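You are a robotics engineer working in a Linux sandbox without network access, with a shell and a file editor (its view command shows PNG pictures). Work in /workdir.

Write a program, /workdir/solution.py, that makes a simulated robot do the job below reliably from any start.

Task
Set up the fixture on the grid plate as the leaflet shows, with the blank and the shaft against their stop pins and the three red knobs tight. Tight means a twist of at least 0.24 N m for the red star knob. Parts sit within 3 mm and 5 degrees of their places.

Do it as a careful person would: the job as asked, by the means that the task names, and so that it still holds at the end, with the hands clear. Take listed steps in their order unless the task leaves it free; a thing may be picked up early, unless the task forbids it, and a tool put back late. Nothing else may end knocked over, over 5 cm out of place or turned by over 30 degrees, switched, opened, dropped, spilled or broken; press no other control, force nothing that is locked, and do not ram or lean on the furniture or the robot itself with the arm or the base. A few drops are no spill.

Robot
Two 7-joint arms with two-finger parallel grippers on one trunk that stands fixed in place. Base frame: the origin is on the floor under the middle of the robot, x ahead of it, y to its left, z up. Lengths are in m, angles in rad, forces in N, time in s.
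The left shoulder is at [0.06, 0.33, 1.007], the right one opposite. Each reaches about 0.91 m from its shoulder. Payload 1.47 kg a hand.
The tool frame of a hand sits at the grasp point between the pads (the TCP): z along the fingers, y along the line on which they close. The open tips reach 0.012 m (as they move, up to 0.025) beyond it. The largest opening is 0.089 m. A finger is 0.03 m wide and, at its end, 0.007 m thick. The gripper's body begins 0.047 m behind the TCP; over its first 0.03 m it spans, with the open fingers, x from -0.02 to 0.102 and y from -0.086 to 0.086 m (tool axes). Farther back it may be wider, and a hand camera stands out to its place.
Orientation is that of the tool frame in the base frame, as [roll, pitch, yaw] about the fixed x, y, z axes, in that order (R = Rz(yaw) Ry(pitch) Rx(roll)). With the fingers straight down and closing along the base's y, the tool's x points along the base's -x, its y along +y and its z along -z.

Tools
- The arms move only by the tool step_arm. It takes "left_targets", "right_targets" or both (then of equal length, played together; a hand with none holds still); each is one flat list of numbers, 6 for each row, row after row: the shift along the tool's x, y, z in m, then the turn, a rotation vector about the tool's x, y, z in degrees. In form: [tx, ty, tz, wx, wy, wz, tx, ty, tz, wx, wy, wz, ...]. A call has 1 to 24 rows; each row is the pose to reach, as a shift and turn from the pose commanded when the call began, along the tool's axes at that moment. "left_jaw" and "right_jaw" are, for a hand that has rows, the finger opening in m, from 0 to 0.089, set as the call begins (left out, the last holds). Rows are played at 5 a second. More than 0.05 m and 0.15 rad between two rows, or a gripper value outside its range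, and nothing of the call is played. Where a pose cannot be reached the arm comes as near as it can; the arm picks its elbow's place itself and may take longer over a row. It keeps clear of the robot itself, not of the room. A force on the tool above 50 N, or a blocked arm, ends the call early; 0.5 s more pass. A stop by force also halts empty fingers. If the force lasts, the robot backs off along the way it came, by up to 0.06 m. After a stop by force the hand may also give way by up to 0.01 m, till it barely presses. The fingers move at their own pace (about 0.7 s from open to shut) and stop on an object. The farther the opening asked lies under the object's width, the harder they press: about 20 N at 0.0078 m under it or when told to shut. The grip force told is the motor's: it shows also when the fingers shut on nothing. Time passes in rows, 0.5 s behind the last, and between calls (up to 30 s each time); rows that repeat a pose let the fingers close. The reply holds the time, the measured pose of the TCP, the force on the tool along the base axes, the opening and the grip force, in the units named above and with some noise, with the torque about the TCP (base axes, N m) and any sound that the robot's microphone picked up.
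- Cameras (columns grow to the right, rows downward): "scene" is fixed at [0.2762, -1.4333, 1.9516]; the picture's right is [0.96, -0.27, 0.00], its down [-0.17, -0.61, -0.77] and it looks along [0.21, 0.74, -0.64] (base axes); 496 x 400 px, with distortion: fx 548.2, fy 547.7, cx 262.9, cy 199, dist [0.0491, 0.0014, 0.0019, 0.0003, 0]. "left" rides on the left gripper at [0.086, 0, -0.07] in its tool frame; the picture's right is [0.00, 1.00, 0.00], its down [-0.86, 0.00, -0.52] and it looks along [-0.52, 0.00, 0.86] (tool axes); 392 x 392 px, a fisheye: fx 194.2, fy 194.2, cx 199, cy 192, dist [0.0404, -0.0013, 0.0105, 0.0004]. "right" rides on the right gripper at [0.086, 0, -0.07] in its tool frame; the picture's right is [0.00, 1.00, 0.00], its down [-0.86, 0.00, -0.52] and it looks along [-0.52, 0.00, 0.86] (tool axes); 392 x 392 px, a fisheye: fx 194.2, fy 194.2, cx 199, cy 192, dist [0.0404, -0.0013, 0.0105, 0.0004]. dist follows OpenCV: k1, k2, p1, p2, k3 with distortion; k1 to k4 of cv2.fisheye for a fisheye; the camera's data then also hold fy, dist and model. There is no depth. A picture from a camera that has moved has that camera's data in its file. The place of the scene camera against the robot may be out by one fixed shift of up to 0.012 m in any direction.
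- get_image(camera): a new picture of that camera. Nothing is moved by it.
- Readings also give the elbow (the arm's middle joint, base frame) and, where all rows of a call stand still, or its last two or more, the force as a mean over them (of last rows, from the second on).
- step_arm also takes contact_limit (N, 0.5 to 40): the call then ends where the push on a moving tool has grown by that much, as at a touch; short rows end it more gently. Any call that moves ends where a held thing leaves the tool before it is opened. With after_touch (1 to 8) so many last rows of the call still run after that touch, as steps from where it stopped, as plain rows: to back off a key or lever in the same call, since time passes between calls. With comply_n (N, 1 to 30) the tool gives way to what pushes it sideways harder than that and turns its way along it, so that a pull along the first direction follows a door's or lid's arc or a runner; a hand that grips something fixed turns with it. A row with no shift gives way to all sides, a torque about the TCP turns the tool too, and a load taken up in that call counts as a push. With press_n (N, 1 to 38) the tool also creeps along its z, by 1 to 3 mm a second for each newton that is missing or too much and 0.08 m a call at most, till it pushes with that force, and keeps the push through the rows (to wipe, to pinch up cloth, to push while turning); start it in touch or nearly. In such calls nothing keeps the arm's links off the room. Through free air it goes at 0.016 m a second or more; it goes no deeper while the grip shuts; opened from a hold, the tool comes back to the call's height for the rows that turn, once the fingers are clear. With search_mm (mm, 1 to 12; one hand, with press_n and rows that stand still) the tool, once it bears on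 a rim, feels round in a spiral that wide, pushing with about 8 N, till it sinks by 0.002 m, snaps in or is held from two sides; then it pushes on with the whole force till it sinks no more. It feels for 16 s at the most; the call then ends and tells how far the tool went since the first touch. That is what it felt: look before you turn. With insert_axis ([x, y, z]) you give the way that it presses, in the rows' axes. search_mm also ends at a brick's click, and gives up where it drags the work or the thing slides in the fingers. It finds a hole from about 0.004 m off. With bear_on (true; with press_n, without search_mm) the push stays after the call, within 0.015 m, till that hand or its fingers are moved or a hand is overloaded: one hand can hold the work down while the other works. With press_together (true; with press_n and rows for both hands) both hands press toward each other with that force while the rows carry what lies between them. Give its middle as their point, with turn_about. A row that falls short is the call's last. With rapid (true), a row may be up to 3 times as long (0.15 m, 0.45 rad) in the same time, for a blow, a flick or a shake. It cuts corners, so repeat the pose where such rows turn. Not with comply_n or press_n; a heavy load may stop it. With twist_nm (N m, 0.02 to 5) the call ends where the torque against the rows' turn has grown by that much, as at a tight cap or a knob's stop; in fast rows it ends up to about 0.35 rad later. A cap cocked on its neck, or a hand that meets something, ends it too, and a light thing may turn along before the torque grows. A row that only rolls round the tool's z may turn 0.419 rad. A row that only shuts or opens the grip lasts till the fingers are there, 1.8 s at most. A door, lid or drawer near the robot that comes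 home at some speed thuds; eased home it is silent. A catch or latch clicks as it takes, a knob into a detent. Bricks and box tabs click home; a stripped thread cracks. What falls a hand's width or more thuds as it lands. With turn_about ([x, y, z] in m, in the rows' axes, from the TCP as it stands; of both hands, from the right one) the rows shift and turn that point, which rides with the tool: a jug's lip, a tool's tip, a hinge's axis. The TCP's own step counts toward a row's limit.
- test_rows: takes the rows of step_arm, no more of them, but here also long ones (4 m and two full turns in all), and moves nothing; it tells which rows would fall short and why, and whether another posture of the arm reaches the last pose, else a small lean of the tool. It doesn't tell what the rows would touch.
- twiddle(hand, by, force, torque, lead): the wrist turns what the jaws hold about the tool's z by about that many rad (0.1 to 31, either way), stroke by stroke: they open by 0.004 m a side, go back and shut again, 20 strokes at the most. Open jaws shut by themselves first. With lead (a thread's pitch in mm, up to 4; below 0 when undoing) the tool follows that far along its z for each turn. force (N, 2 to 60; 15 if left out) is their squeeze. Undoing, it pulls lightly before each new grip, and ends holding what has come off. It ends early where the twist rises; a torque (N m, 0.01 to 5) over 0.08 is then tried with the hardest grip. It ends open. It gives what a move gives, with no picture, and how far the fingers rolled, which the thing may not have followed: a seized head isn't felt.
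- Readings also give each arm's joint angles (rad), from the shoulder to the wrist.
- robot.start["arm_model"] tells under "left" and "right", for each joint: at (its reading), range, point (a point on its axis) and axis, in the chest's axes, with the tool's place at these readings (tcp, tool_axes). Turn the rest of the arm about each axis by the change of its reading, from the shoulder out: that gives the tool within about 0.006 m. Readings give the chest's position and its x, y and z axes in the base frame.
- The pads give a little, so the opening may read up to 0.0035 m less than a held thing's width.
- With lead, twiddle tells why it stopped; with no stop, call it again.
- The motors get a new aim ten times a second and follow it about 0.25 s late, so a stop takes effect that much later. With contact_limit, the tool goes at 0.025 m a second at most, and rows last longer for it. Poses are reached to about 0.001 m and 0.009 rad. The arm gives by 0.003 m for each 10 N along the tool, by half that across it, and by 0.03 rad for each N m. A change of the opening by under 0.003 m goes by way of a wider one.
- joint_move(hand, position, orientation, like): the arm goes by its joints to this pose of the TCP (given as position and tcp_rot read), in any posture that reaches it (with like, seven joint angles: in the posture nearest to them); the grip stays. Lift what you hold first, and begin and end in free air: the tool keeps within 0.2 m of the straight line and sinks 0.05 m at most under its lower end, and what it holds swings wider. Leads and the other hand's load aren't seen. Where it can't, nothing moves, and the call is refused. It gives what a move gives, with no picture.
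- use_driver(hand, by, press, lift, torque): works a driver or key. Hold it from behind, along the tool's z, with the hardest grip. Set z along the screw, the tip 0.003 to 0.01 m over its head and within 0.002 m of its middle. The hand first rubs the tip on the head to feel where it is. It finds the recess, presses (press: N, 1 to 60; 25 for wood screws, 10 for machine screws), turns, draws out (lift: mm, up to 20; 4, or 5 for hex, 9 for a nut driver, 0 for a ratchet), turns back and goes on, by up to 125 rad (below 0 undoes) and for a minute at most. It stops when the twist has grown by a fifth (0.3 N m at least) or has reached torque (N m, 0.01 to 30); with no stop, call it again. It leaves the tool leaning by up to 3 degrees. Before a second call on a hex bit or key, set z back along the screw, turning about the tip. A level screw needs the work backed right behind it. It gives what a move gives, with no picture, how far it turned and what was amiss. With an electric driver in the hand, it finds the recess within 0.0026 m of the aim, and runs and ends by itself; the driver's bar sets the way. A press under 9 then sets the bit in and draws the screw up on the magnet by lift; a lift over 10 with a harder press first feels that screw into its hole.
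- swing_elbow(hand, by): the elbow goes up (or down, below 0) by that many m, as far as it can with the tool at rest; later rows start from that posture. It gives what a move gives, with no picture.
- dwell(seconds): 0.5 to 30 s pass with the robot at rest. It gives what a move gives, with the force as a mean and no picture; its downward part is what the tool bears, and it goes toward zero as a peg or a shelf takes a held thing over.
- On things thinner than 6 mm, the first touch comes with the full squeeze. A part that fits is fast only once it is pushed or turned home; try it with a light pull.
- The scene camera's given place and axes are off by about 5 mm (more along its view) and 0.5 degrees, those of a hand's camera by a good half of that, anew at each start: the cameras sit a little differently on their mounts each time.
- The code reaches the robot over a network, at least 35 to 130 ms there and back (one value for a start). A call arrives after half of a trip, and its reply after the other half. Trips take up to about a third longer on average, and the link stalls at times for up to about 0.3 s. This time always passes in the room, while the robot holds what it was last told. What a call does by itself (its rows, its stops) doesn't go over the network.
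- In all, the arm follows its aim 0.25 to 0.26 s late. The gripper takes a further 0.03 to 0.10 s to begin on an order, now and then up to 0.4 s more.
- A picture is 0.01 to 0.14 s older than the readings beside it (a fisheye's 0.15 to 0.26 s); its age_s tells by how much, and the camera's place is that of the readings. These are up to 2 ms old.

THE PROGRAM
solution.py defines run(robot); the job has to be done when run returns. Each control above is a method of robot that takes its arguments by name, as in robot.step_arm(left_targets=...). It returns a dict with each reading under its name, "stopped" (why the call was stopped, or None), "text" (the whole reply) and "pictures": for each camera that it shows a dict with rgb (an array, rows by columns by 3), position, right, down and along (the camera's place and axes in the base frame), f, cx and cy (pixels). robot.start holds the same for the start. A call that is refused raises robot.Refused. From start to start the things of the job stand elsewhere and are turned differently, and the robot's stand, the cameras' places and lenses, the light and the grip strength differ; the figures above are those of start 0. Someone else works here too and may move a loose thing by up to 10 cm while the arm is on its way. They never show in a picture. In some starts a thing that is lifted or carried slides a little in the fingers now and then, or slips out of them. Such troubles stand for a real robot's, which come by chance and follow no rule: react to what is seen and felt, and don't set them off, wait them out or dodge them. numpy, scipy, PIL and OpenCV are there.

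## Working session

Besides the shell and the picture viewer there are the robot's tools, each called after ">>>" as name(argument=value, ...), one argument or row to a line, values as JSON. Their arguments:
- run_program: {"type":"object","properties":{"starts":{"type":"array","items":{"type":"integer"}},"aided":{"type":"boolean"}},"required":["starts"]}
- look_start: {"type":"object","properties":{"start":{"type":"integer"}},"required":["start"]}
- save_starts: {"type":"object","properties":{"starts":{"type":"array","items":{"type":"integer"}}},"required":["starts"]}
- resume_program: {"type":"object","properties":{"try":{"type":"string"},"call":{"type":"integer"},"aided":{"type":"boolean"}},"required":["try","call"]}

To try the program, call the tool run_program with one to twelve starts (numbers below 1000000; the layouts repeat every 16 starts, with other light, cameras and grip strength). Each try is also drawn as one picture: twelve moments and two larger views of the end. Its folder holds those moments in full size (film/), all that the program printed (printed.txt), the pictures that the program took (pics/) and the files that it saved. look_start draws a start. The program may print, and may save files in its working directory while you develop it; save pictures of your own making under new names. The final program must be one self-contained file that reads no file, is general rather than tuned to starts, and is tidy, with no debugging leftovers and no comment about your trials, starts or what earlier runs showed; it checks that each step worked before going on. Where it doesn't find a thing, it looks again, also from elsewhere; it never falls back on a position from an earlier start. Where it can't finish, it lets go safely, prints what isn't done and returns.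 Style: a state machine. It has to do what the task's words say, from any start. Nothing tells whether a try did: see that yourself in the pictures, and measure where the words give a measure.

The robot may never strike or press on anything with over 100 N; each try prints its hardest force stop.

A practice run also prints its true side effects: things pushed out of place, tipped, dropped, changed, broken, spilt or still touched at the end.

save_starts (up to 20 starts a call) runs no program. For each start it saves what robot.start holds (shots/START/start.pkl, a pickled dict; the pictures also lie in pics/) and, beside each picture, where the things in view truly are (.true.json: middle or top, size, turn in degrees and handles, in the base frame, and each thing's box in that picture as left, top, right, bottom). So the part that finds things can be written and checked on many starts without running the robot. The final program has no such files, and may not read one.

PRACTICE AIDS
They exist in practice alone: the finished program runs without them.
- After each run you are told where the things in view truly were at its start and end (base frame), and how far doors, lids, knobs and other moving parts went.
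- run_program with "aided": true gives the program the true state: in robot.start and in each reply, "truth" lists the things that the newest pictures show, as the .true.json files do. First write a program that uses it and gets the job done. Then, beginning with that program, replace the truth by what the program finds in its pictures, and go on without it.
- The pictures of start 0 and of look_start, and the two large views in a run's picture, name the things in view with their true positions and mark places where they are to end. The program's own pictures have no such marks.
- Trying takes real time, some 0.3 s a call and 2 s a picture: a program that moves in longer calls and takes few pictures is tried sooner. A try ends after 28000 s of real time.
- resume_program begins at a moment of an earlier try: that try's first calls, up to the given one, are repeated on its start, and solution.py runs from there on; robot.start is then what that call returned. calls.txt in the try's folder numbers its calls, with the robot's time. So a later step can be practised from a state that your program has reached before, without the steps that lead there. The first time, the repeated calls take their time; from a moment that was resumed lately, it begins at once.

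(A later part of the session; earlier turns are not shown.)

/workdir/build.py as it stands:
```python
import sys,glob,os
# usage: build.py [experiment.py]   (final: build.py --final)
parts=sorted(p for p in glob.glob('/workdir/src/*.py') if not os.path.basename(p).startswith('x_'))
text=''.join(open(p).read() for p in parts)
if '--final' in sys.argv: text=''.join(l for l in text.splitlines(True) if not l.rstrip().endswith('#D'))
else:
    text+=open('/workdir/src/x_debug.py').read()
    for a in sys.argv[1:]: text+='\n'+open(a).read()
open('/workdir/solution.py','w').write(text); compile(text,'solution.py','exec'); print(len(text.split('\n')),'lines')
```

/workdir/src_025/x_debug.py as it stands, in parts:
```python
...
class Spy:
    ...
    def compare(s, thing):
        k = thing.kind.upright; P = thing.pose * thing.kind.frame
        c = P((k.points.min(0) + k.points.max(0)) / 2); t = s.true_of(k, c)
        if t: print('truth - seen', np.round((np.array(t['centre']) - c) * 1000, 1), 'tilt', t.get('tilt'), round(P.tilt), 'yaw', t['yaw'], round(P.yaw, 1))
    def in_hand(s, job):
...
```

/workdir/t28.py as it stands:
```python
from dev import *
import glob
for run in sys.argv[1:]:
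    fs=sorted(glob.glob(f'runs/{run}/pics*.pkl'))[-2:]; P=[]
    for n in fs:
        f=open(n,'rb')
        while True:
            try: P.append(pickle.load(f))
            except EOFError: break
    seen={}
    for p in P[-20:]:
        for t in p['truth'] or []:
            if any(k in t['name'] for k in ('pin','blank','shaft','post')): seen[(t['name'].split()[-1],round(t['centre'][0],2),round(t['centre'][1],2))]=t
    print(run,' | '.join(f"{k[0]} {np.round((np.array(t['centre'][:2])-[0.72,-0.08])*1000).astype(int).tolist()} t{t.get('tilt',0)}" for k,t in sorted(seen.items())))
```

>>> run_program(
  starts=[0,1,2,3,4,5,6,7,8,9],
  aided=true,
)

```text
start 0: the program ran to its end; ended at 2561 s after 1555 calls; force stops 0; side effects: none; picture: runs/026_start0/film.png
truly, at the start (base frame, m): red-banded rest pad middle [0.566, 0.334, 0.76], turned -94.0 degrees; red-banded rest pad middle [0.563, 0.283, 0.76], turned -94.0 degrees; red-banded rest pad middle [0.559, 0.232, 0.76], turned -94.0 degrees; blue-banded stop pin middle [0.556, 0.181, 0.768], turned -94.0 degrees; blue-banded stop pin middle [0.553, 0.13, 0.768], turned -94.0 degrees; blue-banded stop pin middle [0.624, 0.33, 0.768], turned -94.0 degrees; blue-banded stop pin middle [0.621, 0.279, 0.768], turned -94.0 degrees; yellow-banded heel post middle [0.617, 0.228, 0.778], turned -94.0 degrees; yellow-banded heel post middle [0.614, 0.177, 0.778], turned -94.0 degrees; yellow-banded heel post middle [0.611, 0.126, 0.778], turned -94.0 degrees; black vee block middle [0.681, 0.284, 0.768], turned -94.0 degrees; black vee block middle [0.673, 0.164, 0.768], turned -94.0 degrees; square aluminium blank middle [0.86, -0.346, 0.758], turned -105.0 degrees; turned aluminium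 shaft middle [0.815, -0.484, 0.763], turned -65.0 degrees; steel strap clamp middle [0.59, -0.328, 0.746], turned -96.0 degrees; steel strap clamp middle [0.558, -0.233, 0.746], turned -72.0 degrees
truly, at the end (base frame, m): red-banded rest pad middle [0.72, -0.02, 0.762], turned -79.0 degrees; blue-banded stop pin middle [0.811, -0.11, 0.77], turned -115.0 degrees; blue-banded stop pin middle [0.781, -0.02, 0.77], turned -57.0 degrees; blue-banded stop pin middle [0.69, 0.041, 0.771], turned -147.0 degrees; blue-banded stop pin middle [0.75, 0.041, 0.77], turned -170.0 degrees; yellow-banded heel post middle [0.63, 0.01, 0.78], turned 33.0 degrees; yellow-banded heel post middle [0.81, 0.01, 0.78], turned 7.0 degrees; yellow-banded heel post middle [0.72, -0.17, 0.78], turned 7.0 degrees; black vee block middle [0.75, -0.11, 0.77], turned -90.0 degrees; black vee block middle [0.69, -0.11, 0.77], turned -90.0 degrees; square aluminium blank middle [0.723, 0.005, 0.792], turned -90.0 degrees; turned aluminium shaft middle [0.733, -0.11, 0.795], turned -90.0 degrees; steel strap clamp middle [0.72, -0.143, 0.816], turned -90.0 degrees; steel strap clamp middle [0.782, 0.009, 0.816], turned 0.0 degrees; steel strap clamp middle [0.657, 0.009, 0.816], turned 180.0 degrees; red star knob middle [0.72, -0.14, 0.84], turned -139.0 degrees
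2079 check blank it does not sit in its place
2136 check blank it does not sit in its place
drops pad12 pad3 pin3 pin3 pos5 pos5 pos5 blo5 blo3 bla9
left 0 [] twists [0, 0, 0]

start 1: the program ran to its end; ended at 3328 s after 1937 calls; force stops 0; side effects: star knob2 on the floor; picture: runs/026_start1/film.png
truly, at the start (base frame, m): red-banded rest pad middle [0.572, 0.358, 0.76], turned -74.0 degrees; red-banded rest pad middle [0.586, 0.309, 0.76], turned -74.0 degrees; red-banded rest pad middle [0.6, 0.26, 0.76], turned -74.0 degrees; blue-banded stop pin middle [0.614, 0.211, 0.768], turned -74.0 degrees; blue-banded stop pin middle [0.628, 0.162, 0.768], turned -74.0 degrees; blue-banded stop pin middle [0.627, 0.374, 0.768], turned -74.0 degrees; blue-banded stop pin middle [0.642, 0.325, 0.768], turned -74.0 degrees; yellow-banded heel post middle [0.656, 0.276, 0.778], turned -74.0 degrees; yellow-banded heel post middle [0.67, 0.227, 0.778], turned -74.0 degrees; yellow-banded heel post middle [0.684, 0.178, 0.778], turned -74.0 degrees; black vee block middle [0.697, 0.35, 0.768], turned -74.0 degrees; black vee block middle [0.73, 0.235, 0.768], turned -74.0 degrees; square aluminium blank middle [0.814, -0.283, 0.758], turned -91.0 degrees; turned aluminium shaft middle [0.744, -0.516, 0.763], turned -121.0 degrees; steel strap clamp middle [0.555, -0.204, 0.746], turned -104.0 degrees; steel strap clamp middle [0.627, -0.319, 0.746], turned -122.0 degrees
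truly, at the end (base frame, m): red-banded rest pad middle [0.75, 0.01, 0.762], turned -90.0 degrees; red-banded rest pad middle [0.69, 0.01, 0.762], turned 103.0 degrees; blue-banded stop pin middle [0.811, -0.11, 0.77], turned -52.0 degrees; blue-banded stop pin middle [0.78, -0.02, 0.77], turned -36.0 degrees; blue-banded stop pin middle [0.75, 0.04, 0.77], turned 63.0 degrees; blue-banded stop pin middle [0.69, 0.041, 0.771], turned -147.0 degrees; yellow-banded heel post middle [0.81, 0.01, 0.78], turned -70.0 degrees; yellow-banded heel post middle [0.63, 0.01, 0.78], turned -65.0 degrees; yellow-banded heel post middle [0.72, -0.17, 0.78], turned 0.0 degrees; black vee block middle [0.75, -0.11, 0.77], turned -90.0 degrees; black vee block middle [0.69, -0.11, 0.77], turned -90.0 degrees; square aluminium blank middle [0.722, 0.005, 0.792], turned -91.0 degrees; turned aluminium shaft middle [0.733, -0.11, 0.795], turned -90.0 degrees; steel strap clamp middle [0.782, 0.01, 0.816], turned 0.0 degrees; steel strap clamp middle [0.72, -0.141, 0.816], turned -90.0 degrees; steel strap clamp middle [0.657, 0.01, 0.816], turned 180.0 degrees
2951 search  knob it is nowhere to be seen
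3130 search  knob it is nowhere to be seen
3310 search  knob it is nowhere to be seen
GIVE UP the star knob at row -2, column 3
drops pad5 pin5 pin3 pin7 pin4 pos3 pos3 pos3 cla3 cla3 cla5 kno7 kno23
left 0 [] twists [0, 0, 0]

start 2: the program ran to its end; ended at 2076 s after 1200 calls; force stops 0; side effects: none; picture: runs/026_start2/film.png
truly, at the start (base frame, m): red-banded rest pad middle [0.607, 0.324, 0.76], turned -68.0 degrees; red-banded rest pad middle [0.626, 0.277, 0.76], turned -68.0 degrees; red-banded rest pad middle [0.645, 0.229, 0.76], turned -68.0 degrees; blue-banded stop pin middle [0.663, 0.182, 0.768], turned -68.0 degrees; blue-banded stop pin middle [0.682, 0.135, 0.768], turned -68.0 degrees; blue-banded stop pin middle [0.661, 0.346, 0.768], turned -68.0 degrees; blue-banded stop pin middle [0.679, 0.298, 0.768], turned -68.0 degrees; yellow-banded heel post middle [0.698, 0.251, 0.778], turned -68.0 degrees; yellow-banded heel post middle [0.717, 0.203, 0.778], turned -68.0 degrees; yellow-banded heel post middle [0.736, 0.156, 0.778], turned -68.0 degrees; black vee block middle [0.732, 0.329, 0.768], turned -68.0 degrees; black vee block middle [0.776, 0.217, 0.768], turned -68.0 degrees; square aluminium blank middle [0.833, -0.274, 0.758], turned -72.0 degrees; turned aluminium shaft middle [0.785, -0.483, 0.763], turned -94.0 degrees; steel strap clamp middle [0.574, -0.336, 0.746], turned -107.0 degrees; steel strap clamp middle [0.637, -0.338, 0.746], turned -92.0 degrees
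truly, at the end (base frame, m): red-banded rest pad middle [0.75, 0.01, 0.762], turned -83.0 degrees; red-banded rest pad middle [0.69, 0.01, 0.762], turned -70.0 degrees; red-banded rest pad middle [0.72, -0.02, 0.762], turned -22.0 degrees; blue-banded stop pin middle [0.78, -0.02, 0.77], turned -31.0 degrees; blue-banded stop pin middle [0.81, -0.11, 0.77], turned -81.0 degrees; blue-banded stop pin middle [0.75, 0.04, 0.77], turned -140.0 degrees; blue-banded stop pin middle [0.69, 0.04, 0.77], turned -140.0 degrees; yellow-banded heel post middle [0.81, 0.01, 0.78], turned -59.0 degrees; yellow-banded heel post middle [0.63, 0.01, 0.78], turned -56.0 degrees; yellow-banded heel post middle [0.72, -0.17, 0.78], turned -30.0 degrees; black vee block middle [0.75, -0.11, 0.77], turned -90.0 degrees; black vee block middle [0.69, -0.11, 0.77], turned -90.0 degrees; square aluminium blank middle [0.833, -0.274, 0.758], turned -72.0 degrees; steel strap clamp middle [0.574, -0.336, 0.746], turned -107.0 degrees; steel strap clamp middle [0.637, -0.338, 0.746], turned -92.0 degrees; steel strap clamp middle [0.688, -0.307, 0.746], turned -98.0 degrees
1178 plan shaft there is no way to take hold of it
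1191 plan shaft there is no way to take hold of it
1247 plan shaft there is no way to take hold of it
1498 plan shaft there is no way to take hold of it
1787 search shaft it is nowhere to be seen
2057 search shaft it is nowhere to be seen
GIVE UP the shaft at row 0, column -1
drops pad3 pad5 pin3 pos3 blo5 sha24
left 8 ['the shaft at row 0, column -1', 'the blank at row 0, column 3'] twists [0, 0, 0]

start 3: the program ran to its end; ended at 2610 s after 1577 calls; force stops 0; side effects: none; picture: runs/026_start3/film.png
truly, at the start (base frame, m): red-banded rest pad middle [0.685, 0.346, 0.76], turned -110.0 degrees; red-banded rest pad middle [0.668, 0.298, 0.76], turned -110.0 degrees; red-banded rest pad middle [0.651, 0.25, 0.76], turned -110.0 degrees; blue-banded stop pin middle [0.634, 0.202, 0.768], turned -110.0 degrees; blue-banded stop pin middle [0.617, 0.154, 0.768], turned -110.0 degrees; blue-banded stop pin middle [0.74, 0.327, 0.768], turned -110.0 degrees; blue-banded stop pin middle [0.723, 0.279, 0.768], turned -110.0 degrees; yellow-banded heel post middle [0.706, 0.231, 0.778], turned -110.0 degrees; yellow-banded heel post middle [0.688, 0.183, 0.778], turned -110.0 degrees; yellow-banded heel post middle [0.671, 0.135, 0.778], turned -110.0 degrees; black vee block middle [0.782, 0.267, 0.768], turned -110.0 degrees; black vee block middle [0.742, 0.154, 0.768], turned -110.0 degrees; square aluminium blank middle [0.829, -0.346, 0.758], turned -81.0 degrees; turned aluminium shaft middle [0.76, -0.531, 0.763], turned -78.0 degrees; steel strap clamp middle [0.542, -0.277, 0.746], turned -95.0 degrees; steel strap clamp middle [0.652, -0.31, 0.746], turned -84.0 degrees
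truly, at the end (base frame, m): red-banded rest pad middle [0.72, -0.02, 0.762], turned -145.0 degrees; blue-banded stop pin middle [0.781, -0.02, 0.771], turned 124.0 degrees; blue-banded stop pin middle [0.81, -0.11, 0.77], turned -127.0 degrees; blue-banded stop pin middle [0.75, 0.04, 0.77], turned -169.0 degrees; blue-banded stop pin middle [0.69, 0.04, 0.77], turned 146.0 degrees; yellow-banded heel post middle [0.81, 0.01, 0.78], turned -100.0 degrees; yellow-banded heel post middle [0.63, 0.01, 0.78], turned 2.0 degrees; yellow-banded heel post middle [0.72, -0.17, 0.78], turned -12.0 degrees; black vee block middle [0.637, -0.151, 0.772], turned -40.0 degrees; black vee block middle [0.75, -0.11, 0.77], turned -90.0 degrees; square aluminium blank middle [0.724, 0.003, 0.792], turned 89.0 degrees; turned aluminium shaft middle [0.895, 0.113, 0.755], turned 10.0 degrees; steel strap clamp middle [0.542, -0.277, 0.746], turned -95.0 degrees; steel strap clamp middle [0.652, -0.31, 0.746], turned -84.0 degrees; steel strap clamp middle [0.717, -0.331, 0.746], turned -99.0 degrees; red star knob middle [0.547, -0.436, 0.751], turned -98.0 degrees
140 pick t pad the fingers did not close on it
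2315 check blank it does not sit in its place
2381 check blank it does not sit in its place
2466 check blank it does not sit in its place
2524 check blank it does not sit in its place
2580 check blank it does not sit in its place
GIVE UP the blank at row 0, column 3
drops pad16 pad3 pin5 pin4 pos3 pos6 blo4 bla21
left 7 ['the blank at row 0, column 3', 'the strap clamp at row 2, column 3'] twists [0, 0, 0]

start 4: the program ran to its end; ended at 3030 s after 1789 calls; force stops 0; side effects: none; picture: runs/026_start4/film.png
truly, at the start (base frame, m): red-banded rest pad middle [0.611, 0.314, 0.76], turned -80.0 degrees; red-banded rest pad middle [0.619, 0.263, 0.76], turned -80.0 degrees; red-banded rest pad middle [0.628, 0.213, 0.76], turned -80.0 degrees; blue-banded stop pin middle [0.636, 0.163, 0.768], turned -80.0 degrees; blue-banded stop pin middle [0.645, 0.113, 0.768], turned -80.0 degrees; blue-banded stop pin middle [0.668, 0.323, 0.768], turned -80.0 degrees; blue-banded stop pin middle [0.676, 0.273, 0.768], turned -80.0 degrees; yellow-banded heel post middle [0.685, 0.223, 0.778], turned -80.0 degrees; yellow-banded heel post middle [0.693, 0.172, 0.778], turned -80.0 degrees; yellow-banded heel post middle [0.702, 0.122, 0.778], turned -80.0 degrees; black vee block middle [0.734, 0.292, 0.768], turned -80.0 degrees; black vee block middle [0.754, 0.174, 0.768], turned -80.0 degrees; square aluminium blank middle [0.804, -0.312, 0.758], turned -94.0 degrees; turned aluminium shaft middle [0.724, -0.506, 0.763], turned -65.0 degrees; steel strap clamp middle [0.558, -0.293, 0.746], turned -118.0 degrees; steel strap clamp middle [0.648, -0.286, 0.746], turned -81.0 degrees
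truly, at the end (base frame, m): red-banded rest pad middle [0.75, 0.01, 0.762], turned -66.0 degrees; red-banded rest pad middle [0.69, 0.01, 0.762], turned -85.0 degrees; red-banded rest pad middle [0.72, -0.02, 0.762], turned -57.0 degrees; blue-banded stop pin middle [0.81, -0.11, 0.77], turned -101.0 degrees; blue-banded stop pin middle [0.78, -0.02, 0.77], turned -56.0 degrees; blue-banded stop pin middle [0.75, 0.04, 0.77], turned -150.0 degrees; blue-banded stop pin middle [0.69, 0.04, 0.77], turned -146.0 degrees; yellow-banded heel post middle [0.81, 0.01, 0.78], turned -70.0 degrees; yellow-banded heel post middle [0.63, 0.01, 0.78], turned -90.0 degrees; yellow-banded heel post middle [0.72, -0.17, 0.78], turned -31.0 degrees; black vee block middle [0.75, -0.11, 0.77], turned -90.0 degrees; black vee block middle [0.69, -0.11, 0.77], turned 90.0 degrees; square aluminium blank middle [0.804, -0.313, 0.758], turned -94.0 degrees; turned aluminium shaft middle [0.861, -0.231, 0.755], turned 125.0 degrees; steel strap clamp middle [0.558, -0.293, 0.746], turned -118.0 degrees; steel strap clamp middle [0.648, -0.286, 0.746], turned -81.0 degrees
1147 pick shaft the fingers did not close on it
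1196 pick shaft the fingers did not close on it
1553 plan shaft there is no way to take hold of it
1580 plan shaft there is no way to take hold of it
1937 pick shaft the fingers did not close on it
2285 plan shaft there is no way to take hold of it
2312 plan shaft there is no way to take hold of it
2643 plan shaft there is no way to take hold of it
2677 plan shaft there is no way to take hold of it
GIVE UP the shaft at row 0, column -1
drops pad3 pad3 blo5 blo5 sha21
left 8 ['the shaft at row 0, column -1', 'the blank at row 0, column 3'] twists [0, 0, 0]

start 5: the program ran to its end; ended at 3124 s after 1873 calls; force stops 0; side effects: none; picture: runs/026_start5/film.png
truly, at the start (base frame, m): red-banded rest pad middle [0.629, 0.39, 0.76], turned -89.0 degrees; red-banded rest pad middle [0.63, 0.339, 0.76], turned -89.0 degrees; red-banded rest pad middle [0.632, 0.288, 0.76], turned -89.0 degrees; blue-banded stop pin middle [0.633, 0.237, 0.768], turned -89.0 degrees; blue-banded stop pin middle [0.634, 0.186, 0.768], turned -89.0 degrees; blue-banded stop pin middle [0.687, 0.391, 0.768], turned -89.0 degrees; blue-banded stop pin middle [0.688, 0.34, 0.768], turned -89.0 degrees; yellow-banded heel post middle [0.689, 0.29, 0.778], turned -89.0 degrees; yellow-banded heel post middle [0.691, 0.239, 0.778], turned -89.0 degrees; yellow-banded heel post middle [0.692, 0.188, 0.778], turned -89.0 degrees; black vee block middle [0.748, 0.351, 0.768], turned -89.0 degrees; black vee block middle [0.751, 0.231, 0.768], turned -89.0 degrees; square aluminium blank middle [0.795, -0.301, 0.758], turned -102.0 degrees; turned aluminium shaft middle [0.736, -0.517, 0.763], turned -112.0 degrees; steel strap clamp middle [0.564, -0.295, 0.746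], turned -76.0 degrees; steel strap clamp middle [0.614, -0.293, 0.746], turned -89.0 degrees
truly, at the end (base frame, m): red-banded rest pad middle [0.69, 0.01, 0.762], turned -99.0 degrees; red-banded rest pad middle [0.75, 0.01, 0.762], turned -100.0 degrees; red-banded rest pad middle [0.72, -0.02, 0.762], turned -57.0 degrees; blue-banded stop pin middle [0.78, -0.02, 0.77], turned -56.0 degrees; blue-banded stop pin middle [0.81, -0.11, 0.77], turned -101.0 degrees; blue-banded stop pin middle [0.69, 0.04, 0.77], turned -163.0 degrees; blue-banded stop pin middle [0.75, 0.04, 0.77], turned -41.0 degrees; yellow-banded heel post middle [0.63, 0.01, 0.78], turned -149.0 degrees; yellow-banded heel post middle [0.81, 0.01, 0.78], turned -79.0 degrees; yellow-banded heel post middle [0.72, -0.17, 0.78], turned -50.0 degrees; black vee block middle [0.75, -0.11, 0.77], turned -90.0 degrees; black vee block middle [0.69, -0.11, 0.77], turned -90.0 degrees; square aluminium blank middle [0.795, -0.301, 0.758], turned -102.0 degrees; turned aluminium shaft middle [0.725, -0.111, 0.805], turned -133.0 degrees; steel strap clamp middle [0.564, -0.295, 0.746], turned -76.0 degrees; steel strap clamp middle [0.614, -0.293, 0.746], turned -89.0 degrees
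339 carry p pin it slipped out of the fingers
1564 plan shaft there is no way to take hold of it
1604 plan shaft there is no way to take hold of it
1903 plan shaft there is no way to take hold of it
1937 plan shaft there is no way to take hold of it
2221 plan shaft there is no way to take hold of it
2259 plan shaft there is no way to take hold of it
2529 plan shaft there is no way to take hold of it
2792 plan shaft there is no way to take hold of it
3106 search shaft it is nowhere to be seen
GIVE UP the shaft at row 0, column -1
drops pad3 pin5 pin3 pos4 blo5 sha25
left 8 ['the shaft at row 0, column -1', 'the blank at row 0, column 3'] twists [0, 0, 0]

start 6: the program ran to its end; ended at 3501 s after 2242 calls; force stops 0; side effects: none; picture: runs/026_start6/film.png
truly, at the start (base frame, m): red-banded rest pad middle [0.578, 0.305, 0.76], turned -63.0 degrees; red-banded rest pad middle [0.6, 0.259, 0.76], turned -63.0 degrees; red-banded rest pad middle [0.623, 0.213, 0.76], turned -63.0 degrees; blue-banded stop pin middle [0.646, 0.168, 0.768], turned -63.0 degrees; blue-banded stop pin middle [0.669, 0.122, 0.768], turned -63.0 degrees; blue-banded stop pin middle [0.629, 0.331, 0.768], turned -63.0 degrees; blue-banded stop pin middle [0.652, 0.285, 0.768], turned -63.0 degrees; yellow-banded heel post middle [0.675, 0.239, 0.778], turned -63.0 degrees; yellow-banded heel post middle [0.698, 0.194, 0.778], turned -63.0 degrees; yellow-banded heel post middle [0.721, 0.148, 0.778], turned -63.0 degrees; black vee block middle [0.702, 0.32, 0.768], turned -63.0 degrees; black vee block middle [0.756, 0.213, 0.768], turned -63.0 degrees; square aluminium blank middle [0.876, -0.327, 0.758], turned -115.0 degrees; turned aluminium shaft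 middle [0.814, -0.489, 0.763], turned -97.0 degrees; steel strap clamp middle [0.544, -0.313, 0.746], turned -101.0 degrees; steel strap clamp middle [0.656, -0.316, 0.746], turned -92.0 degrees
truly, at the end (base frame, m): red-banded rest pad middle [0.72, -0.02, 0.762], turned 163.0 degrees; blue-banded stop pin middle [0.781, -0.02, 0.77], turned -33.0 degrees; blue-banded stop pin middle [0.81, -0.11, 0.77], turned -81.0 degrees; yellow-banded heel post middle [0.81, 0.01, 0.78], turned -59.0 degrees; yellow-banded heel post middle [0.63, 0.01, 0.78], turned -68.0 degrees; yellow-banded heel post middle [0.72, -0.17, 0.78], turned -20.0 degrees; black vee block middle [0.75, -0.11, 0.77], turned -90.0 degrees; black vee block middle [0.69, -0.11, 0.77], turned -90.0 degrees; square aluminium blank middle [0.723, 0.005, 0.792], turned -90.0 degrees; turned aluminium shaft middle [0.732, -0.11, 0.795], turned -90.0 degrees; steel strap clamp middle [0.72, -0.142, 0.816], turned -90.0 degrees; steel strap clamp middle [0.658, 0.009, 0.816], turned 180.0 degrees; steel strap clamp middle [0.781, 0.01, 0.816], turned 0.0 degrees; red star knob middle [0.66, 0.01, 0.84], turned -93.0 degrees; red star knob middle [0.78, 0.01, 0.84], turned -95.0 degrees; red star knob middle [0.72, -0.14, 0.84], turned 129.0 degrees
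871 pick t pad the fingers did not close on it
drops pad12 pad12 pin3 pos3 blo4 blo5 sha3 cla3 cla3 kno6 kno3
left 0 [] twists [0, 0, 0]

start 7: the program ran to its end; ended at 2595 s after 1606 calls; force stops 0; side effects: none; picture: runs/026_start7/film.png
truly, at the start (base frame, m): red-banded rest pad middle [0.679, 0.4, 0.76], turned -100.0 degrees; red-banded rest pad middle [0.671, 0.349, 0.76], turned -100.0 degrees; red-banded rest pad middle [0.662, 0.299, 0.76], turned -100.0 degrees; blue-banded stop pin middle [0.653, 0.249, 0.768], turned -100.0 degrees; blue-banded stop pin middle [0.645, 0.199, 0.768], turned -100.0 degrees; blue-banded stop pin middle [0.736, 0.39, 0.768], turned -100.0 degrees; blue-banded stop pin middle [0.728, 0.34, 0.768], turned -100.0 degrees; yellow-banded heel post middle [0.719, 0.289, 0.778], turned -100.0 degrees; yellow-banded heel post middle [0.71, 0.239, 0.778], turned -100.0 degrees; yellow-banded heel post middle [0.702, 0.189, 0.778], turned -100.0 degrees; black vee block middle [0.788, 0.338, 0.768], turned -100.0 degrees; black vee block middle [0.768, 0.22, 0.768], turned -100.0 degrees; square aluminium blank middle [0.867, -0.338, 0.758], turned -84.0 degrees; turned aluminium shaft middle [0.736, -0.517, 0.763], turned -79.0 degrees; steel strap clamp middle [0.551, -0.283, 0.746], turned -101.0 degrees; steel strap clamp middle [0.626, -0.332, 0.746], turned -111.0 degrees
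truly, at the end (base frame, m): red-banded rest pad middle [0.69, 0.01, 0.762], turned -120.0 degrees; red-banded rest pad middle [0.75, 0.01, 0.762], turned -109.0 degrees; red-banded rest pad middle [0.72, -0.02, 0.762], turned -120.0 degrees; blue-banded stop pin middle [0.78, -0.02, 0.77], turned -172.0 degrees; blue-banded stop pin middle [0.81, -0.11, 0.77], turned -140.0 degrees; blue-banded stop pin middle [0.69, 0.04, 0.77], turned 178.0 degrees; blue-banded stop pin middle [0.75, 0.04, 0.77], turned -27.0 degrees; yellow-banded heel post middle [0.63, 0.01, 0.78], turned -169.0 degrees; yellow-banded heel post middle [0.81, 0.01, 0.78], turned -128.0 degrees; yellow-banded heel post middle [0.72, -0.17, 0.78], turned -61.0 degrees; black vee block middle [0.69, -0.11, 0.77], turned -90.0 degrees; black vee block middle [0.75, -0.11, 0.77], turned -90.0 degrees; square aluminium blank middle [0.867, -0.338, 0.758], turned -84.0 degrees; turned aluminium shaft middle [0.73, -0.271, 0.755], turned -80.0 degrees; steel strap clamp middle [0.551, -0.283, 0.746], turned -101.0 degrees; steel strap clamp middle [0.626, -0.332, 0.746], turned -111.0 degrees
1408 pick shaft the fingers did not close on it
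1442 pick shaft the fingers did not close on it
1716 pick shaft the fingers did not close on it
1966 plan shaft there is no way to take hold of it
1991 plan shaft there is no way to take hold of it
2018 plan shaft there is no way to take hold of it
2287 plan shaft there is no way to take hold of it
2576 search shaft it is nowhere to be seen
GIVE UP the shaft at row 0, column -1
drops pin5 pin5 pin3 pos5 pos5 sha23
left 8 ['the shaft at row 0, column -1', 'the blank at row 0, column 3'] twists [0, 0, 0]

start 8: the program ran to its end; ended at 2522 s after 1443 calls; force stops 0; side effects: none; picture: runs/026_start8/film.png
truly, at the start (base frame, m): red-banded rest pad middle [0.569, 0.354, 0.76], turned -65.0 degrees; red-banded rest pad middle [0.59, 0.308, 0.76], turned -65.0 degrees; red-banded rest pad middle [0.612, 0.262, 0.76], turned -65.0 degrees; blue-banded stop pin middle [0.634, 0.216, 0.768], turned -65.0 degrees; blue-banded stop pin middle [0.655, 0.17, 0.768], turned -65.0 degrees; blue-banded stop pin middle [0.621, 0.379, 0.768], turned -65.0 degrees; blue-banded stop pin middle [0.643, 0.333, 0.768], turned -65.0 degrees; yellow-banded heel post middle [0.664, 0.287, 0.778], turned -65.0 degrees; yellow-banded heel post middle [0.686, 0.241, 0.778], turned -65.0 degrees; yellow-banded heel post middle [0.708, 0.195, 0.778], turned -65.0 degrees; black vee block middle [0.693, 0.367, 0.768], turned -65.0 degrees; black vee block middle [0.744, 0.258, 0.768], turned -65.0 degrees; square aluminium blank middle [0.845, -0.28, 0.758], turned -91.0 degrees; turned aluminium shaft middle [0.864, -0.4, 0.763], turned -59.0 degrees; steel strap clamp middle [0.561, -0.286, 0.746], turned -94.0 degrees; steel strap clamp middle [0.618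, -0.31, 0.746], turned -87.0 degrees
truly, at the end (base frame, m): red-banded rest pad middle [0.72, -0.02, 0.762], turned -54.0 degrees; blue-banded stop pin middle [0.781, -0.02, 0.77], turned -38.0 degrees; blue-banded stop pin middle [0.811, -0.11, 0.77], turned -30.0 degrees; blue-banded stop pin middle [0.75, 0.041, 0.771], turned -33.0 degrees; blue-banded stop pin middle [0.69, 0.041, 0.771], turned -146.0 degrees; yellow-banded heel post middle [0.81, 0.01, 0.78], turned -96.0 degrees; yellow-banded heel post middle [0.63, 0.01, 0.78], turned -79.0 degrees; yellow-banded heel post middle [0.72, -0.17, 0.78], turned -173.0 degrees; black vee block middle [0.75, -0.11, 0.77], turned -90.0 degrees; black vee block middle [0.69, -0.11, 0.77], turned -90.0 degrees; square aluminium blank middle [0.723, 0.005, 0.792], turned 90.0 degrees; turned aluminium shaft middle [0.733, -0.11, 0.795], turned -90.0 degrees; steel strap clamp middle [0.782, 0.01, 0.816], turned 0.0 degrees; steel strap clamp middle [0.72, -0.141, 0.816], turned -90.0 degrees; steel strap clamp middle [0.658, 0.01, 0.816], turned 180.0 degrees; red star knob middle [0.66, 0.01, 0.84], turned -66.0 degrees
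426 carry p pin it slipped out of the fingers
1469 lay_blank blank it met something on the way down
1562 check blank it does not sit in its place
drops pad5 pin3 pin3 pos3 pos5 blo3 sha3 cla6 cla3 kno3 kno3
left 0 [] twists [0, 0, 0]

start 9: the program did not end by itself; ended at 31674 s after 29657 calls; force stops 1, the hardest at 50 N; side effects: none; picture: runs/026_start9/film.png
truly, at the start (base frame, m): red-banded rest pad middle [0.573, 0.313, 0.76], turned -75.0 degrees; red-banded rest pad middle [0.586, 0.264, 0.76], turned -75.0 degrees; red-banded rest pad middle [0.599, 0.215, 0.76], turned -75.0 degrees; blue-banded stop pin middle [0.612, 0.165, 0.768], turned -75.0 degrees; blue-banded stop pin middle [0.626, 0.116, 0.768], turned -75.0 degrees; blue-banded stop pin middle [0.629, 0.328, 0.768], turned -75.0 degrees; blue-banded stop pin middle [0.642, 0.279, 0.768], turned -75.0 degrees; yellow-banded heel post middle [0.655, 0.23, 0.778], turned -75.0 degrees; yellow-banded heel post middle [0.668, 0.18, 0.778], turned -75.0 degrees; yellow-banded heel post middle [0.682, 0.131, 0.778], turned -75.0 degrees; black vee block middle [0.698, 0.303, 0.768], turned -75.0 degrees; black vee block middle [0.729, 0.187, 0.768], turned -75.0 degrees; square aluminium blank middle [0.846, -0.337, 0.758], turned -76.0 degrees; turned aluminium shaft middle [0.826, -0.515, 0.763], turned -73.0 degrees; steel strap clamp middle [0.579, -0.259, 0.746], turned -79.0 degrees; steel strap clamp middle [0.634, -0.289, 0.746], turned -92.0 degrees
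truly, at the end (base frame, m): red-banded rest pad middle [0.69, 0.01, 0.762], turned -34.0 degrees; red-banded rest pad middle [0.72, -0.02, 0.762], turned -60.0 degrees; blue-banded stop pin middle [0.81, -0.11, 0.77], turned -101.0 degrees; blue-banded stop pin middle [0.781, -0.02, 0.77], turned -39.0 degrees; blue-banded stop pin middle [0.69, 0.041, 0.77], turned 49.0 degrees; blue-banded stop pin middle [0.75, 0.041, 0.77], turned -142.0 degrees; yellow-banded heel post middle [0.63, 0.01, 0.78], turned 23.0 degrees; yellow-banded heel post middle [0.81, 0.01, 0.78], turned -60.0 degrees; yellow-banded heel post middle [0.72, -0.17, 0.78], turned -11.0 degrees; black vee block middle [0.75, -0.11, 0.77], turned -90.0 degrees; black vee block middle [0.69, -0.11, 0.77], turned -90.0 degrees; square aluminium blank middle [0.723, 0.005, 0.792], turned 90.0 degrees; turned aluminium shaft middle [0.733, -0.11, 0.795], turned -90.0 degrees; steel strap clamp middle [0.781, 0.01, 0.816], turned -1.0 degrees; steel strap clamp middle [0.634, -0.289, 0.746], turned -92.0 degrees; steel strap clamp middle [0.587, -0.194, 0.761], turned -28.0 degrees
IVE UP the strap clamp at row 0, column -2
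30591 check clamp it does not sit in its place
GIVE UP the strap clamp at row 0, column -2
30631 check clamp it does not sit in its place
GIVE UP the strap clamp at row 0, column -2
30672 check clamp it does not sit in its place
GIVE UP the strap clamp at row 0, column -2
30713 check clamp it does not sit in its place
GIVE UP the strap clamp at row 0, column -2
30754 check clamp it does not sit in its place
GIVE UP the strap clamp at row 0, column -2
30795 check clamp it does not sit in its place
GIVE UP the strap clamp at row 0, column -2
30836 check clamp it does not sit in its place
GIVE UP the strap clamp at row 0, column -2
30876 check clamp it does not sit in its place
GIVE UP the strap clamp at row 0, column -2
30917 check clamp it does not sit in its place
GIVE UP the strap clamp at row 0, column -2
30958 check clamp it does not sit in its place
GIVE UP the strap clamp at row 0, column -2
30999 check clamp it does not sit in its place
GIVE UP the strap clamp at row 0, column -2
31041 check clamp it does not sit in its place
GIVE UP the strap clamp at row 0, column -2
31082 check clamp it does not sit in its place
GIVE UP the strap clamp at row 0, column -2
31123 check clamp it does not sit in its place
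GIVE UP the strap clamp at row 0, column -2
31164 check clamp it does not sit in its place
GIVE UP the strap clamp at row 0, column -2
31206 check clamp it does not sit in its place
GIVE UP the strap clamp at row 0, column -2
31247 check clamp it does not sit in its place
GIVE UP the strap clamp at row 0, column -2
31287 check clamp it does not sit in its place
GIVE UP the strap clamp at row 0, column -2
31328 check clamp it does not sit in its place
GIVE UP the strap clamp at row 0, column -2
31370 check clamp it does not sit in its place
GIVE UP the strap clamp at row 0, column -2
31413 check clamp it does not sit in its place
GIVE UP the strap clamp at row 0, column -2
31454 check clamp it does not sit in its place
GIVE UP the strap clamp at row 0, column -2
31495 check clamp it does not sit in its place
GIVE UP the strap clamp at row 0, column -2
31537 check clamp it does not sit in its place
GIVE UP the strap clamp at row 0, column -2
31578 check clamp it does not sit in its place
GIVE UP the strap clamp at row 0, column -2
31619 check clamp it does not sit in its place
GIVE UP the strap clamp at row 0, column -2
31660 check clamp it does not sit in its place
GIVE UP the strap clamp at row 0, column -2
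```

```bash
cd /workdir
python3 build.py --final
for s in 7 4; do echo "--- $s"; grep -v '^  #' runs/026_start$s/log.txt | sed -n '/DROP shaft/,$p' | grep -v '^== \(choose\|appro\|pick\|carry\|insert\|release\|recover\|search\|plan\)\|^offset\|^close\|^found' | sed 's/np.float64//g; s/Trouble with the.*: /!! /; s/truth - seen/T/' | cut -c1-140 | head -32; done
```

```text
1970 lines
--- 7
DROP shaft [ 0.7308 -0.2578  0.7889]
!! drop.
maybe [ 0.7303 -0.2719  0.7547] 0.92 [0.87 1.   0.  ]
FOUND shaft 0 [ 0.7297 -0.2719  0.7547] 10 0 0.9
T [ 0.3 -0.1  0.3] tilt 60 0 yaw -80.0 10.3
plan 2.23 set_down right [10. 35. -0.] [11. 35. -0.] 0.023 [ 0.7297 -0.2719  0.7397] [ 0.7348 -0.5169  0.7477]
refit [-0.1935 -0.0907  0.    ] 0.2 0.82 0.89
width 0.028 [ 0.1717  0.1051 -0.018 ]
!! the fingers did not close on it.
maybe [ 0.7297 -0.2717  0.7547] 0.9 [0.83 1.   0.  ]
FOUND shaft 0 [ 0.7297 -0.2717  0.7547] 10 0 0.8
T [ 0.3 -0.3  0.3] tilt 60 0 yaw -80.0 10.3
plan 2.23 set_down right [10. 35.  0.] [11. 35. -0.] 0.023 [ 0.7297 -0.2717  0.7397] [ 0.7348 -0.5169  0.7477]
refit [-0.1307 -0.1518  0.    ] 0.1 0.84 0.9
width 0.0274 [-0.0987 -0.135   0.582 ]
!! the fingers did not close on it.
maybe [ 0.7295 -0.2718  0.7547] 0.9 [0.84 1.   0.  ]
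maybe [ 0.7301 -0.272   0.7547] 0.9 [0.83 1.   0.  ]
maybe [ 0.7293 -0.2721  0.7547] 0.88 [0.8 1.  0. ]
maybe [ 0.7303 -0.2715  0.7547] 0.94 [0.89 1.   0.  ]
maybe [ 0.6767 -0.2107  0.7547] 0.44 [0.42 1.   0.12]
maybe [ 0.7298 -0.2716  0.7547] 0.93 [0.88 1.   0.  ]
maybe [ 0.9522 -0.0462  0.7547] 0.68 [0.54 1.   0.  ]
maybe [0.7616 0.0495 0.7586] 0.53 [0.56 0.96 0.12]
maybe [0.6782 0.0497 0.7574] 0.5 [0.53 0.96 0.12]
maybe [ 0.8159 -0.6981  0.7547] 0.45 [0.31 1.   0.  ]
maybe [ 0.7347 -0.5576  0.7499] 0.46 [0.44 0.88 0.07]
maybe [0.8171 0.311  0.7585] 0.45 [0.36 0.84 0.01]
maybe [0.6126 0.2689 0.7592] 0.48 [0.39 1.   0.  ]
maybe [0.7419 0.4265 0.7566] 0.52 [0.43 0.9  0.  ]
maybe [0.8187 0.3198 0.7627] 0.51 [0.37 0.89 0.  ]
maybe [0.6281 0.3571 0.7547] 0.54 [0.4  0.91 0.  ]
--- 4
DROP shaft [ 0.7264 -0.1693  0.846 ]
!! drop.
maybe [ 0.8595 -0.2293  0.7551] 0.94 [0.91 1.   0.  ]
maybe [ 0.8421 -0.2092  0.7771] 0.56 [0.42 0.81 0.  ]
FOUND shaft 0 [ 0.8591 -0.229   0.7551] 34 0 0.86
T [-0.1  1.  -0.1] tilt 113 0 yaw 124.0 34.2
plan 2.61 set_down right [34. 35.  0.] [25. 35. -0.] 0.023 [ 0.8591 -0.229   0.7401] [ 0.7246 -0.5073  0.7481]
refit [0.1757 0.3568 0.    ] 0.1 0.77 0.86
width 0.0276 [-0.1406 -0.0725  0.3963]
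!! the fingers did not close on it.
maybe [ 0.8601 -0.2296  0.7551] 0.86 [0.77 1.   0.  ]
maybe [ 0.7659 -0.21    0.7631] 0.55 [0.53 0.94 0.12]
FOUND shaft 0 [ 0.8601 -0.2296  0.7551] 34 0 0.76
T [-1.1  0.6 -0.1] tilt 113 0 yaw 125.0 34.4
plan 2.52 set_down right [34. 35.  0.] [25. 35. -0.] 0.023 [ 0.8601 -0.2296  0.7401] [ 0.7246 -0.5073  0.7481]
refit [-0.0323  0.1556  0.    ] 0.3 0.78 0.87
width 0.0276 [ 0.1921  0.6513 -0.0037]
!! the fingers did not close on it.
maybe [ 0.8608 -0.2305  0.7551] 0.85 [0.75 1.   0.  ]
maybe [ 0.7666 -0.2101  0.7631] 0.56 [0.55 0.94 0.12]
maybe [ 0.8606 -0.2307  0.7551] 0.91 [0.84 1.   0.  ]
maybe [ 0.703  -0.2101  0.7631] 0.52 [0.51 0.97 0.12]
maybe [ 0.861  -0.2307  0.7548] 0.81 [0.76 1.   0.  ]
maybe [ 0.76   -0.2721  0.7836] 0.53 [0.44 0.82 0.  ]
maybe [ 0.6215 -0.1532  0.7594] 0.47 [0.5  0.99 0.12]
maybe [ 0.8209 -0.0693  0.7551] 0.57 [0.57 0.89 0.12]
maybe [0.6893 0.0488 0.7588] 0.55 [0.59 0.93 0.12]
maybe [ 0.6993 -0.4777  0.744 ] 0.39 [0.42 0.98 0.12]
maybe [0.7604 0.0785 0.7651] 0.57 [0.5  0.83 0.02]
maybe [0.6797 0.0483 0.7588] 0.5 [0.53 0.95 0.12]
maybe [ 0.7146 -0.4695  0.7571] 0.6 [0.51 0.9  0.  ]
maybe [ 0.8537 -0.7004  0.7526] 0.51 [0.42 1.   0.  ]
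```

```bash
cd /workdir && for s in 2 5; do echo "--- $s"; grep -v '^  #' runs/026_start$s/log.txt | sed -n '/DROP shaft/,$p' | grep -v '^== \(choose\|appro\|pick\|carry\|insert\|release\|recover\|search\|plan\)\|^offset\|^close\|^found' | sed 's/np.float64//g; s/Trouble with the.*: /!! /; s/truth - seen/T/' | cut -c1-140 | head -16; done; python3 t28.py 026_start0 026_start1 026_start6 026_start8
```

```text
--- 2
DROP shaft [ 0.784  -0.4775  0.7844]
!! drop.
maybe [ 0.7889 -0.515   0.7546] 0.58 [0.44 0.97 0.  ]
maybe [ 0.8139 -0.4374  0.7546] 0.47 [0.33 0.93 0.  ]
maybe [ 0.8071 -0.4367  0.7521] 0.54 [0.45 0.92 0.  ]
maybe [ 0.79   -0.5155  0.752 ] 0.52 [0.43 0.94 0.  ]
maybe [ 0.9533 -0.241   0.7546] 0.6 [0.46 1.   0.  ]
maybe [ 0.7959 -0.5147  0.7574] 0.5 [0.41 0.97 0.  ]
FOUND shaft 0 [ 0.955  -0.2272  0.7546] 86 0 0.82
T [ -158.  -1341.8     0.4] tilt 115 0 yaw 91.0 86.4
!! there is no way to take hold of it.
maybe [ 0.955  -0.2268  0.7546] 0.82 [0.69 1.   0.  ]
FOUND shaft 0 [ 0.955  -0.2268  0.7546] 86 0 0.71
T [ -158.  -1342.2     0.4] tilt 115 0 yaw 91.0 86.5
!! there is no way to take hold of it.
maybe [ 0.9549 -0.2271  0.7546] 0.81 [0.69 1.   0.  ]
--- 5
DROP shaft [ 0.728  -0.1341  0.8454]
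!! drop.
maybe [ 0.6188 -0.0695  0.755 ] 0.51 [0.5  1.   0.12]
maybe [ 0.7245 -0.555   0.7524] 0.52 [0.43 0.89 0.  ]
maybe [ 0.7633 -0.2093  0.763 ] 0.53 [0.51 0.98 0.12]
maybe [ 0.7051 -0.0835  0.7601] 0.47 [0.51 0.9  0.12]
maybe [ 0.7164 -0.0906  0.777 ] 0.49 [0.48 0.95 0.12]
maybe [ 0.9504 -0.0336  0.755 ] 0.69 [0.55 1.   0.  ]
maybe [0.7629 0.0499 0.7583] 0.55 [0.58 0.97 0.12]
maybe [0.6785 0.0501 0.7582] 0.5 [0.54 0.96 0.12]
maybe [ 0.7709 -0.3092  0.7792] 0.42 [0.45 0.97 0.12]
maybe [ 0.7469 -0.4776  0.748 ] 0.37 [0.4  0.99 0.12]
maybe [0.7109 0.1522 0.763 ] 0.57 [0.43 0.89 0.  ]
maybe [0.7845 0.3317 0.758 ] 0.47 [0.38 0.82 0.  ]
maybe [0.6971 0.1518 0.763 ] 0.5 [0.36 0.97 0.  ]
maybe [ 0.8905 -0.6991  0.7518] 0.5 [0.42 1.   0.01]
026_start0 blank [3, 85] t0 | pin [-30, 121] t4 | pin [30, 121] t3 | pin [61, 60] t2 | pin [91, -30] t3 | post [-90, 90] t0 | post [0, -90] t0 | post [90, 90] t0 | shaft [13, -30] t2
026_start1 blank [2, 85] t0 | pin [-30, 121] t4 | pin [30, 120] t2 | pin [60, 60] t0 | pin [91, -30] t3 | post [-90, 90] t0 | post [0, -90] t0 | post [90, 90] t0 | shaft [13, -30] t15
026_start6 blank [3, 85] t0 | pin [-30, 121] t3 | pin [30, 121] t2 | pin [61, 60] t4 | pin [90, -30] t0 | post [-90, 90] t0 | post [0, -90] t0 | post [90, 90] t0 | shaft [12, -30] t27
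026_start8 blank [3, 85] t0 | pin [-30, 121] t4 | pin [30, 121] t4 | pin [61, 60] t3 | pin [91, -30] t2 | post [-90, 90] t0 | post [0, -90] t0 | post [90, 90] t0 | shaft [13, -30] t1
```

```bash
cd /workdir && head -c 1500000 runs/026_start9/log.txt > /tmp/l9.txt; F='^== \(choose\|appro\|pick\|carry\|insert\|release\|recover\|search\|plan\)\|^offset\|^close\|^found\|^maybe\|^in hand\|^refit'; grep -v '^  #' /tmp/l9.txt | sed -n '/DROP strap/,$p' | grep -v "$F" | sed 's/np.float64//g; s/Trouble with the.*: /!! /; s/truth - seen/T/' | cut -c1-140 | head -50; grep -n -B6 -A2 'above\|50 N\|overload' /tmp/l9.txt | sed 's/ q\[[^]]*\]//' | cut -c1-250 | head -24
```

```text
DROP strap clamp [ 0.7113 -0.1749  0.8452]
!! drop.
FOUND strap clamp 3 [ 0.9313 -0.686   0.7519] 0 0 0.63
T [-299.3  397.    -5.9] tilt 0 90 yaw -92.0 -179.8
!! there is no way to take hold of it.
FOUND strap clamp 3 [ 1.0659 -0.6858  0.75  ] 1 7 0.69
T [-433.9  396.7   -4.1] tilt 0 96 yaw -92.0 -178.9
!! there is no way to take hold of it.
FOUND strap clamp 0 [ 1.2166 -0.5791  0.7381] 113 57 0.67
T [-583.3  291.9    8.4] tilt 0 57 yaw -92.0 113.1
!! there is no way to take hold of it.
FOUND strap clamp 1 [ 1.199  -0.4587  0.7502] 90 48 0.84
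T [-565.   167.7   -4.2] tilt 0 132 yaw -92.0 -90.1
!! there is no way to take hold of it.
!! it is nowhere to be seen.
FOUND strap clamp 3 [ 1.1995 -0.3988  0.7519] 90 0 0.89
T [-565.5  107.8   -5.9] tilt 0 90 yaw -92.0 -89.8
!! there is no way to take hold of it.
FOUND strap clamp 1 [ 1.1979 -0.3431  0.7521] 88 55 0.92
T [-417.   351.1   63.9] tilt 0 125 yaw -1.0 -92.4
== survey_bench the strap clamp at row 0, column -2
!! there is no way to take hold of it.
== give_up the strap clamp at row 0, column -2
GIVE UP the strap clamp at row 0, column -2
== accept the strap clamp at row 0, column -2
== check_loose_parts the strap clamp at row 0, column -2
sits 0.83
T [ 1.4  0.5 -0.5] tilt 34 0 yaw -90.0 -0.1
sits 0.82
T [0.1 0.7 0.9] tilt 180 1 yaw 90.0 -0.0
sits 0.81
T [-0.   1.   0.4] tilt 0 1 yaw -1.0 179.5
sits 0.26
T [ 61.4 152.6   1.2] tilt 0 6 yaw -1.0 89.9
== check the strap clamp at row 0, column -2
sits 0.27
T [ 61.2 152.7   1.9] tilt 0 4 yaw -1.0 89.6
!! it does not sit in its place.
== give_up the strap clamp at row 0, column -2
GIVE UP the strap clamp at row 0, column -2
== accept the strap clamp at row 0, column -2
== check_loose_parts the strap clamp at row 0, column -2
sits 0.82
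T [ 1.6  0.4 -0.4] tilt 34 0 yaw -90.0 -0.1
sits 0.8
T [0.2 0.6 0.8] tilt 180 0 yaw 90.0 -0.0
sits 0.82
T [0.1 0.7 0.5] tilt 0 1 yaw -1.0 179.3
sits 0.26
T [ 61.1 152.6   1.5] tilt 0 1 yaw -1.0 90.4
1737-truth - seen [ 0.7  0.3 -0.4] tilt 33 0 yaw -90.0 0.1
1738-offset shaft [-3.4445 -0.1345  0.2231] 0.2 0.1
1739-offset shaft [ 0.55   -0.1345  0.2231] 0.2 0.1
1740-== push_shaft the shaft at row 0, column -1
1741-  #1086 1843.7 step r n7 [0.623, -0.1083, 0.8717] [0.0, 25.1, -0.2] F[0.2, -0.2, 0.8] T[-0.04, 0.03, -0.01] o0.0 g22.6 {'right_jaw': 0.0}  
1742-  #1087 1847.0 step r n9 [0.6233, -0.1093, 0.814] [0.0, 25.1, -0.2] F[-0.1, 0.3, 0.1] T[-0.01, 0.03, 0.01] o0.0 g22.5 {'contact_limit': 4}  
1743:  #1088 1851.4 step r n20 [0.6388, -0.1087, 0.8151] [-0.1, 25.0, -0.2] F[-0.7, -1.0, -0.2] T[-0.03, 0.06, 0.01] o0.0 g22.3 {'contact_limit': 6} STOP 20: the force on the tool passed its limit at 50 N (the readings are from after the stop); the c
1744-push [-1.6426  1.3403  4.3114]
1745:  #1089 1853.2 step r n6 [0.6237, -0.1104, 0.8687] [0.0, 25.1, -0.2] F[0.7, -0.5, -0.2] T[-0.03, -0.01, 0.01] o0.0 g23.0   ['stops so far: 1, the hardest at 50 N']
1746-== check the shaft at row 0, column -1
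1747:  #1090 1855.5 step r n9 [0.7094, -0.2005, 0.8758] [17.9, 30.2, 0.1] F[0.5, 0.6, 0.7] T[-0.01, 0.0, 0.0] o0.0887 g0.0 {'right_jaw': 0.089}  ['stops so far: 1, the hardest at 50 N']
1748-  #1091 pic 225 right
1749:  #1092 1857.5 step r n7 [0.617, -0.1471, 0.8752] [18.4, 29.8, 0.2] F[-0.1, 0.4, 0.3] T[0.03, -0.04, -0.01] o0.0887 g0.1 {'right_jaw': 0.089}  ['stops so far: 1, the hardest at 50 N']
1750-  #1093 pic 226 right
1751:  #1094 1859.5 step r n7 [0.6605, -0.051, 0.8756] [18.1, 30.1, -0.1] F[-1.1, 0.7, 1.1] T[0.01, -0.03, 0.0] o0.0887 g0.1 {'right_jaw': 0.089}  ['stops so far: 1, the hardest at 50 N']
1752-  #1095 pic 227 right
1753:  #1096 1861.5 step r n7 [0.7328, -0.1099, 0.8749] [18.2, 30.1, -0.1] F[-0.1, 0.4, 0.1] T[0.01, 0.0, -0.03] o0.0887 g0.1 {'right_jaw': 0.089}  ['stops so far: 1, the hardest at 50 N']
1754-  #1097 pic 228 right
1755-sits 0.83
1756-truth - seen [1.1 0.4 0.3] tilt 34 0 yaw -90.0 -0.1
1757-offset shaft [ 0.1071 -0.2783 -0.4149] -0.0 0.2
1758-== accept the shaft at row 0, column -1
1759-== choose the shaft at row 0, column -1
1760-== check_loose_parts the shaft at row 0, column -1
```

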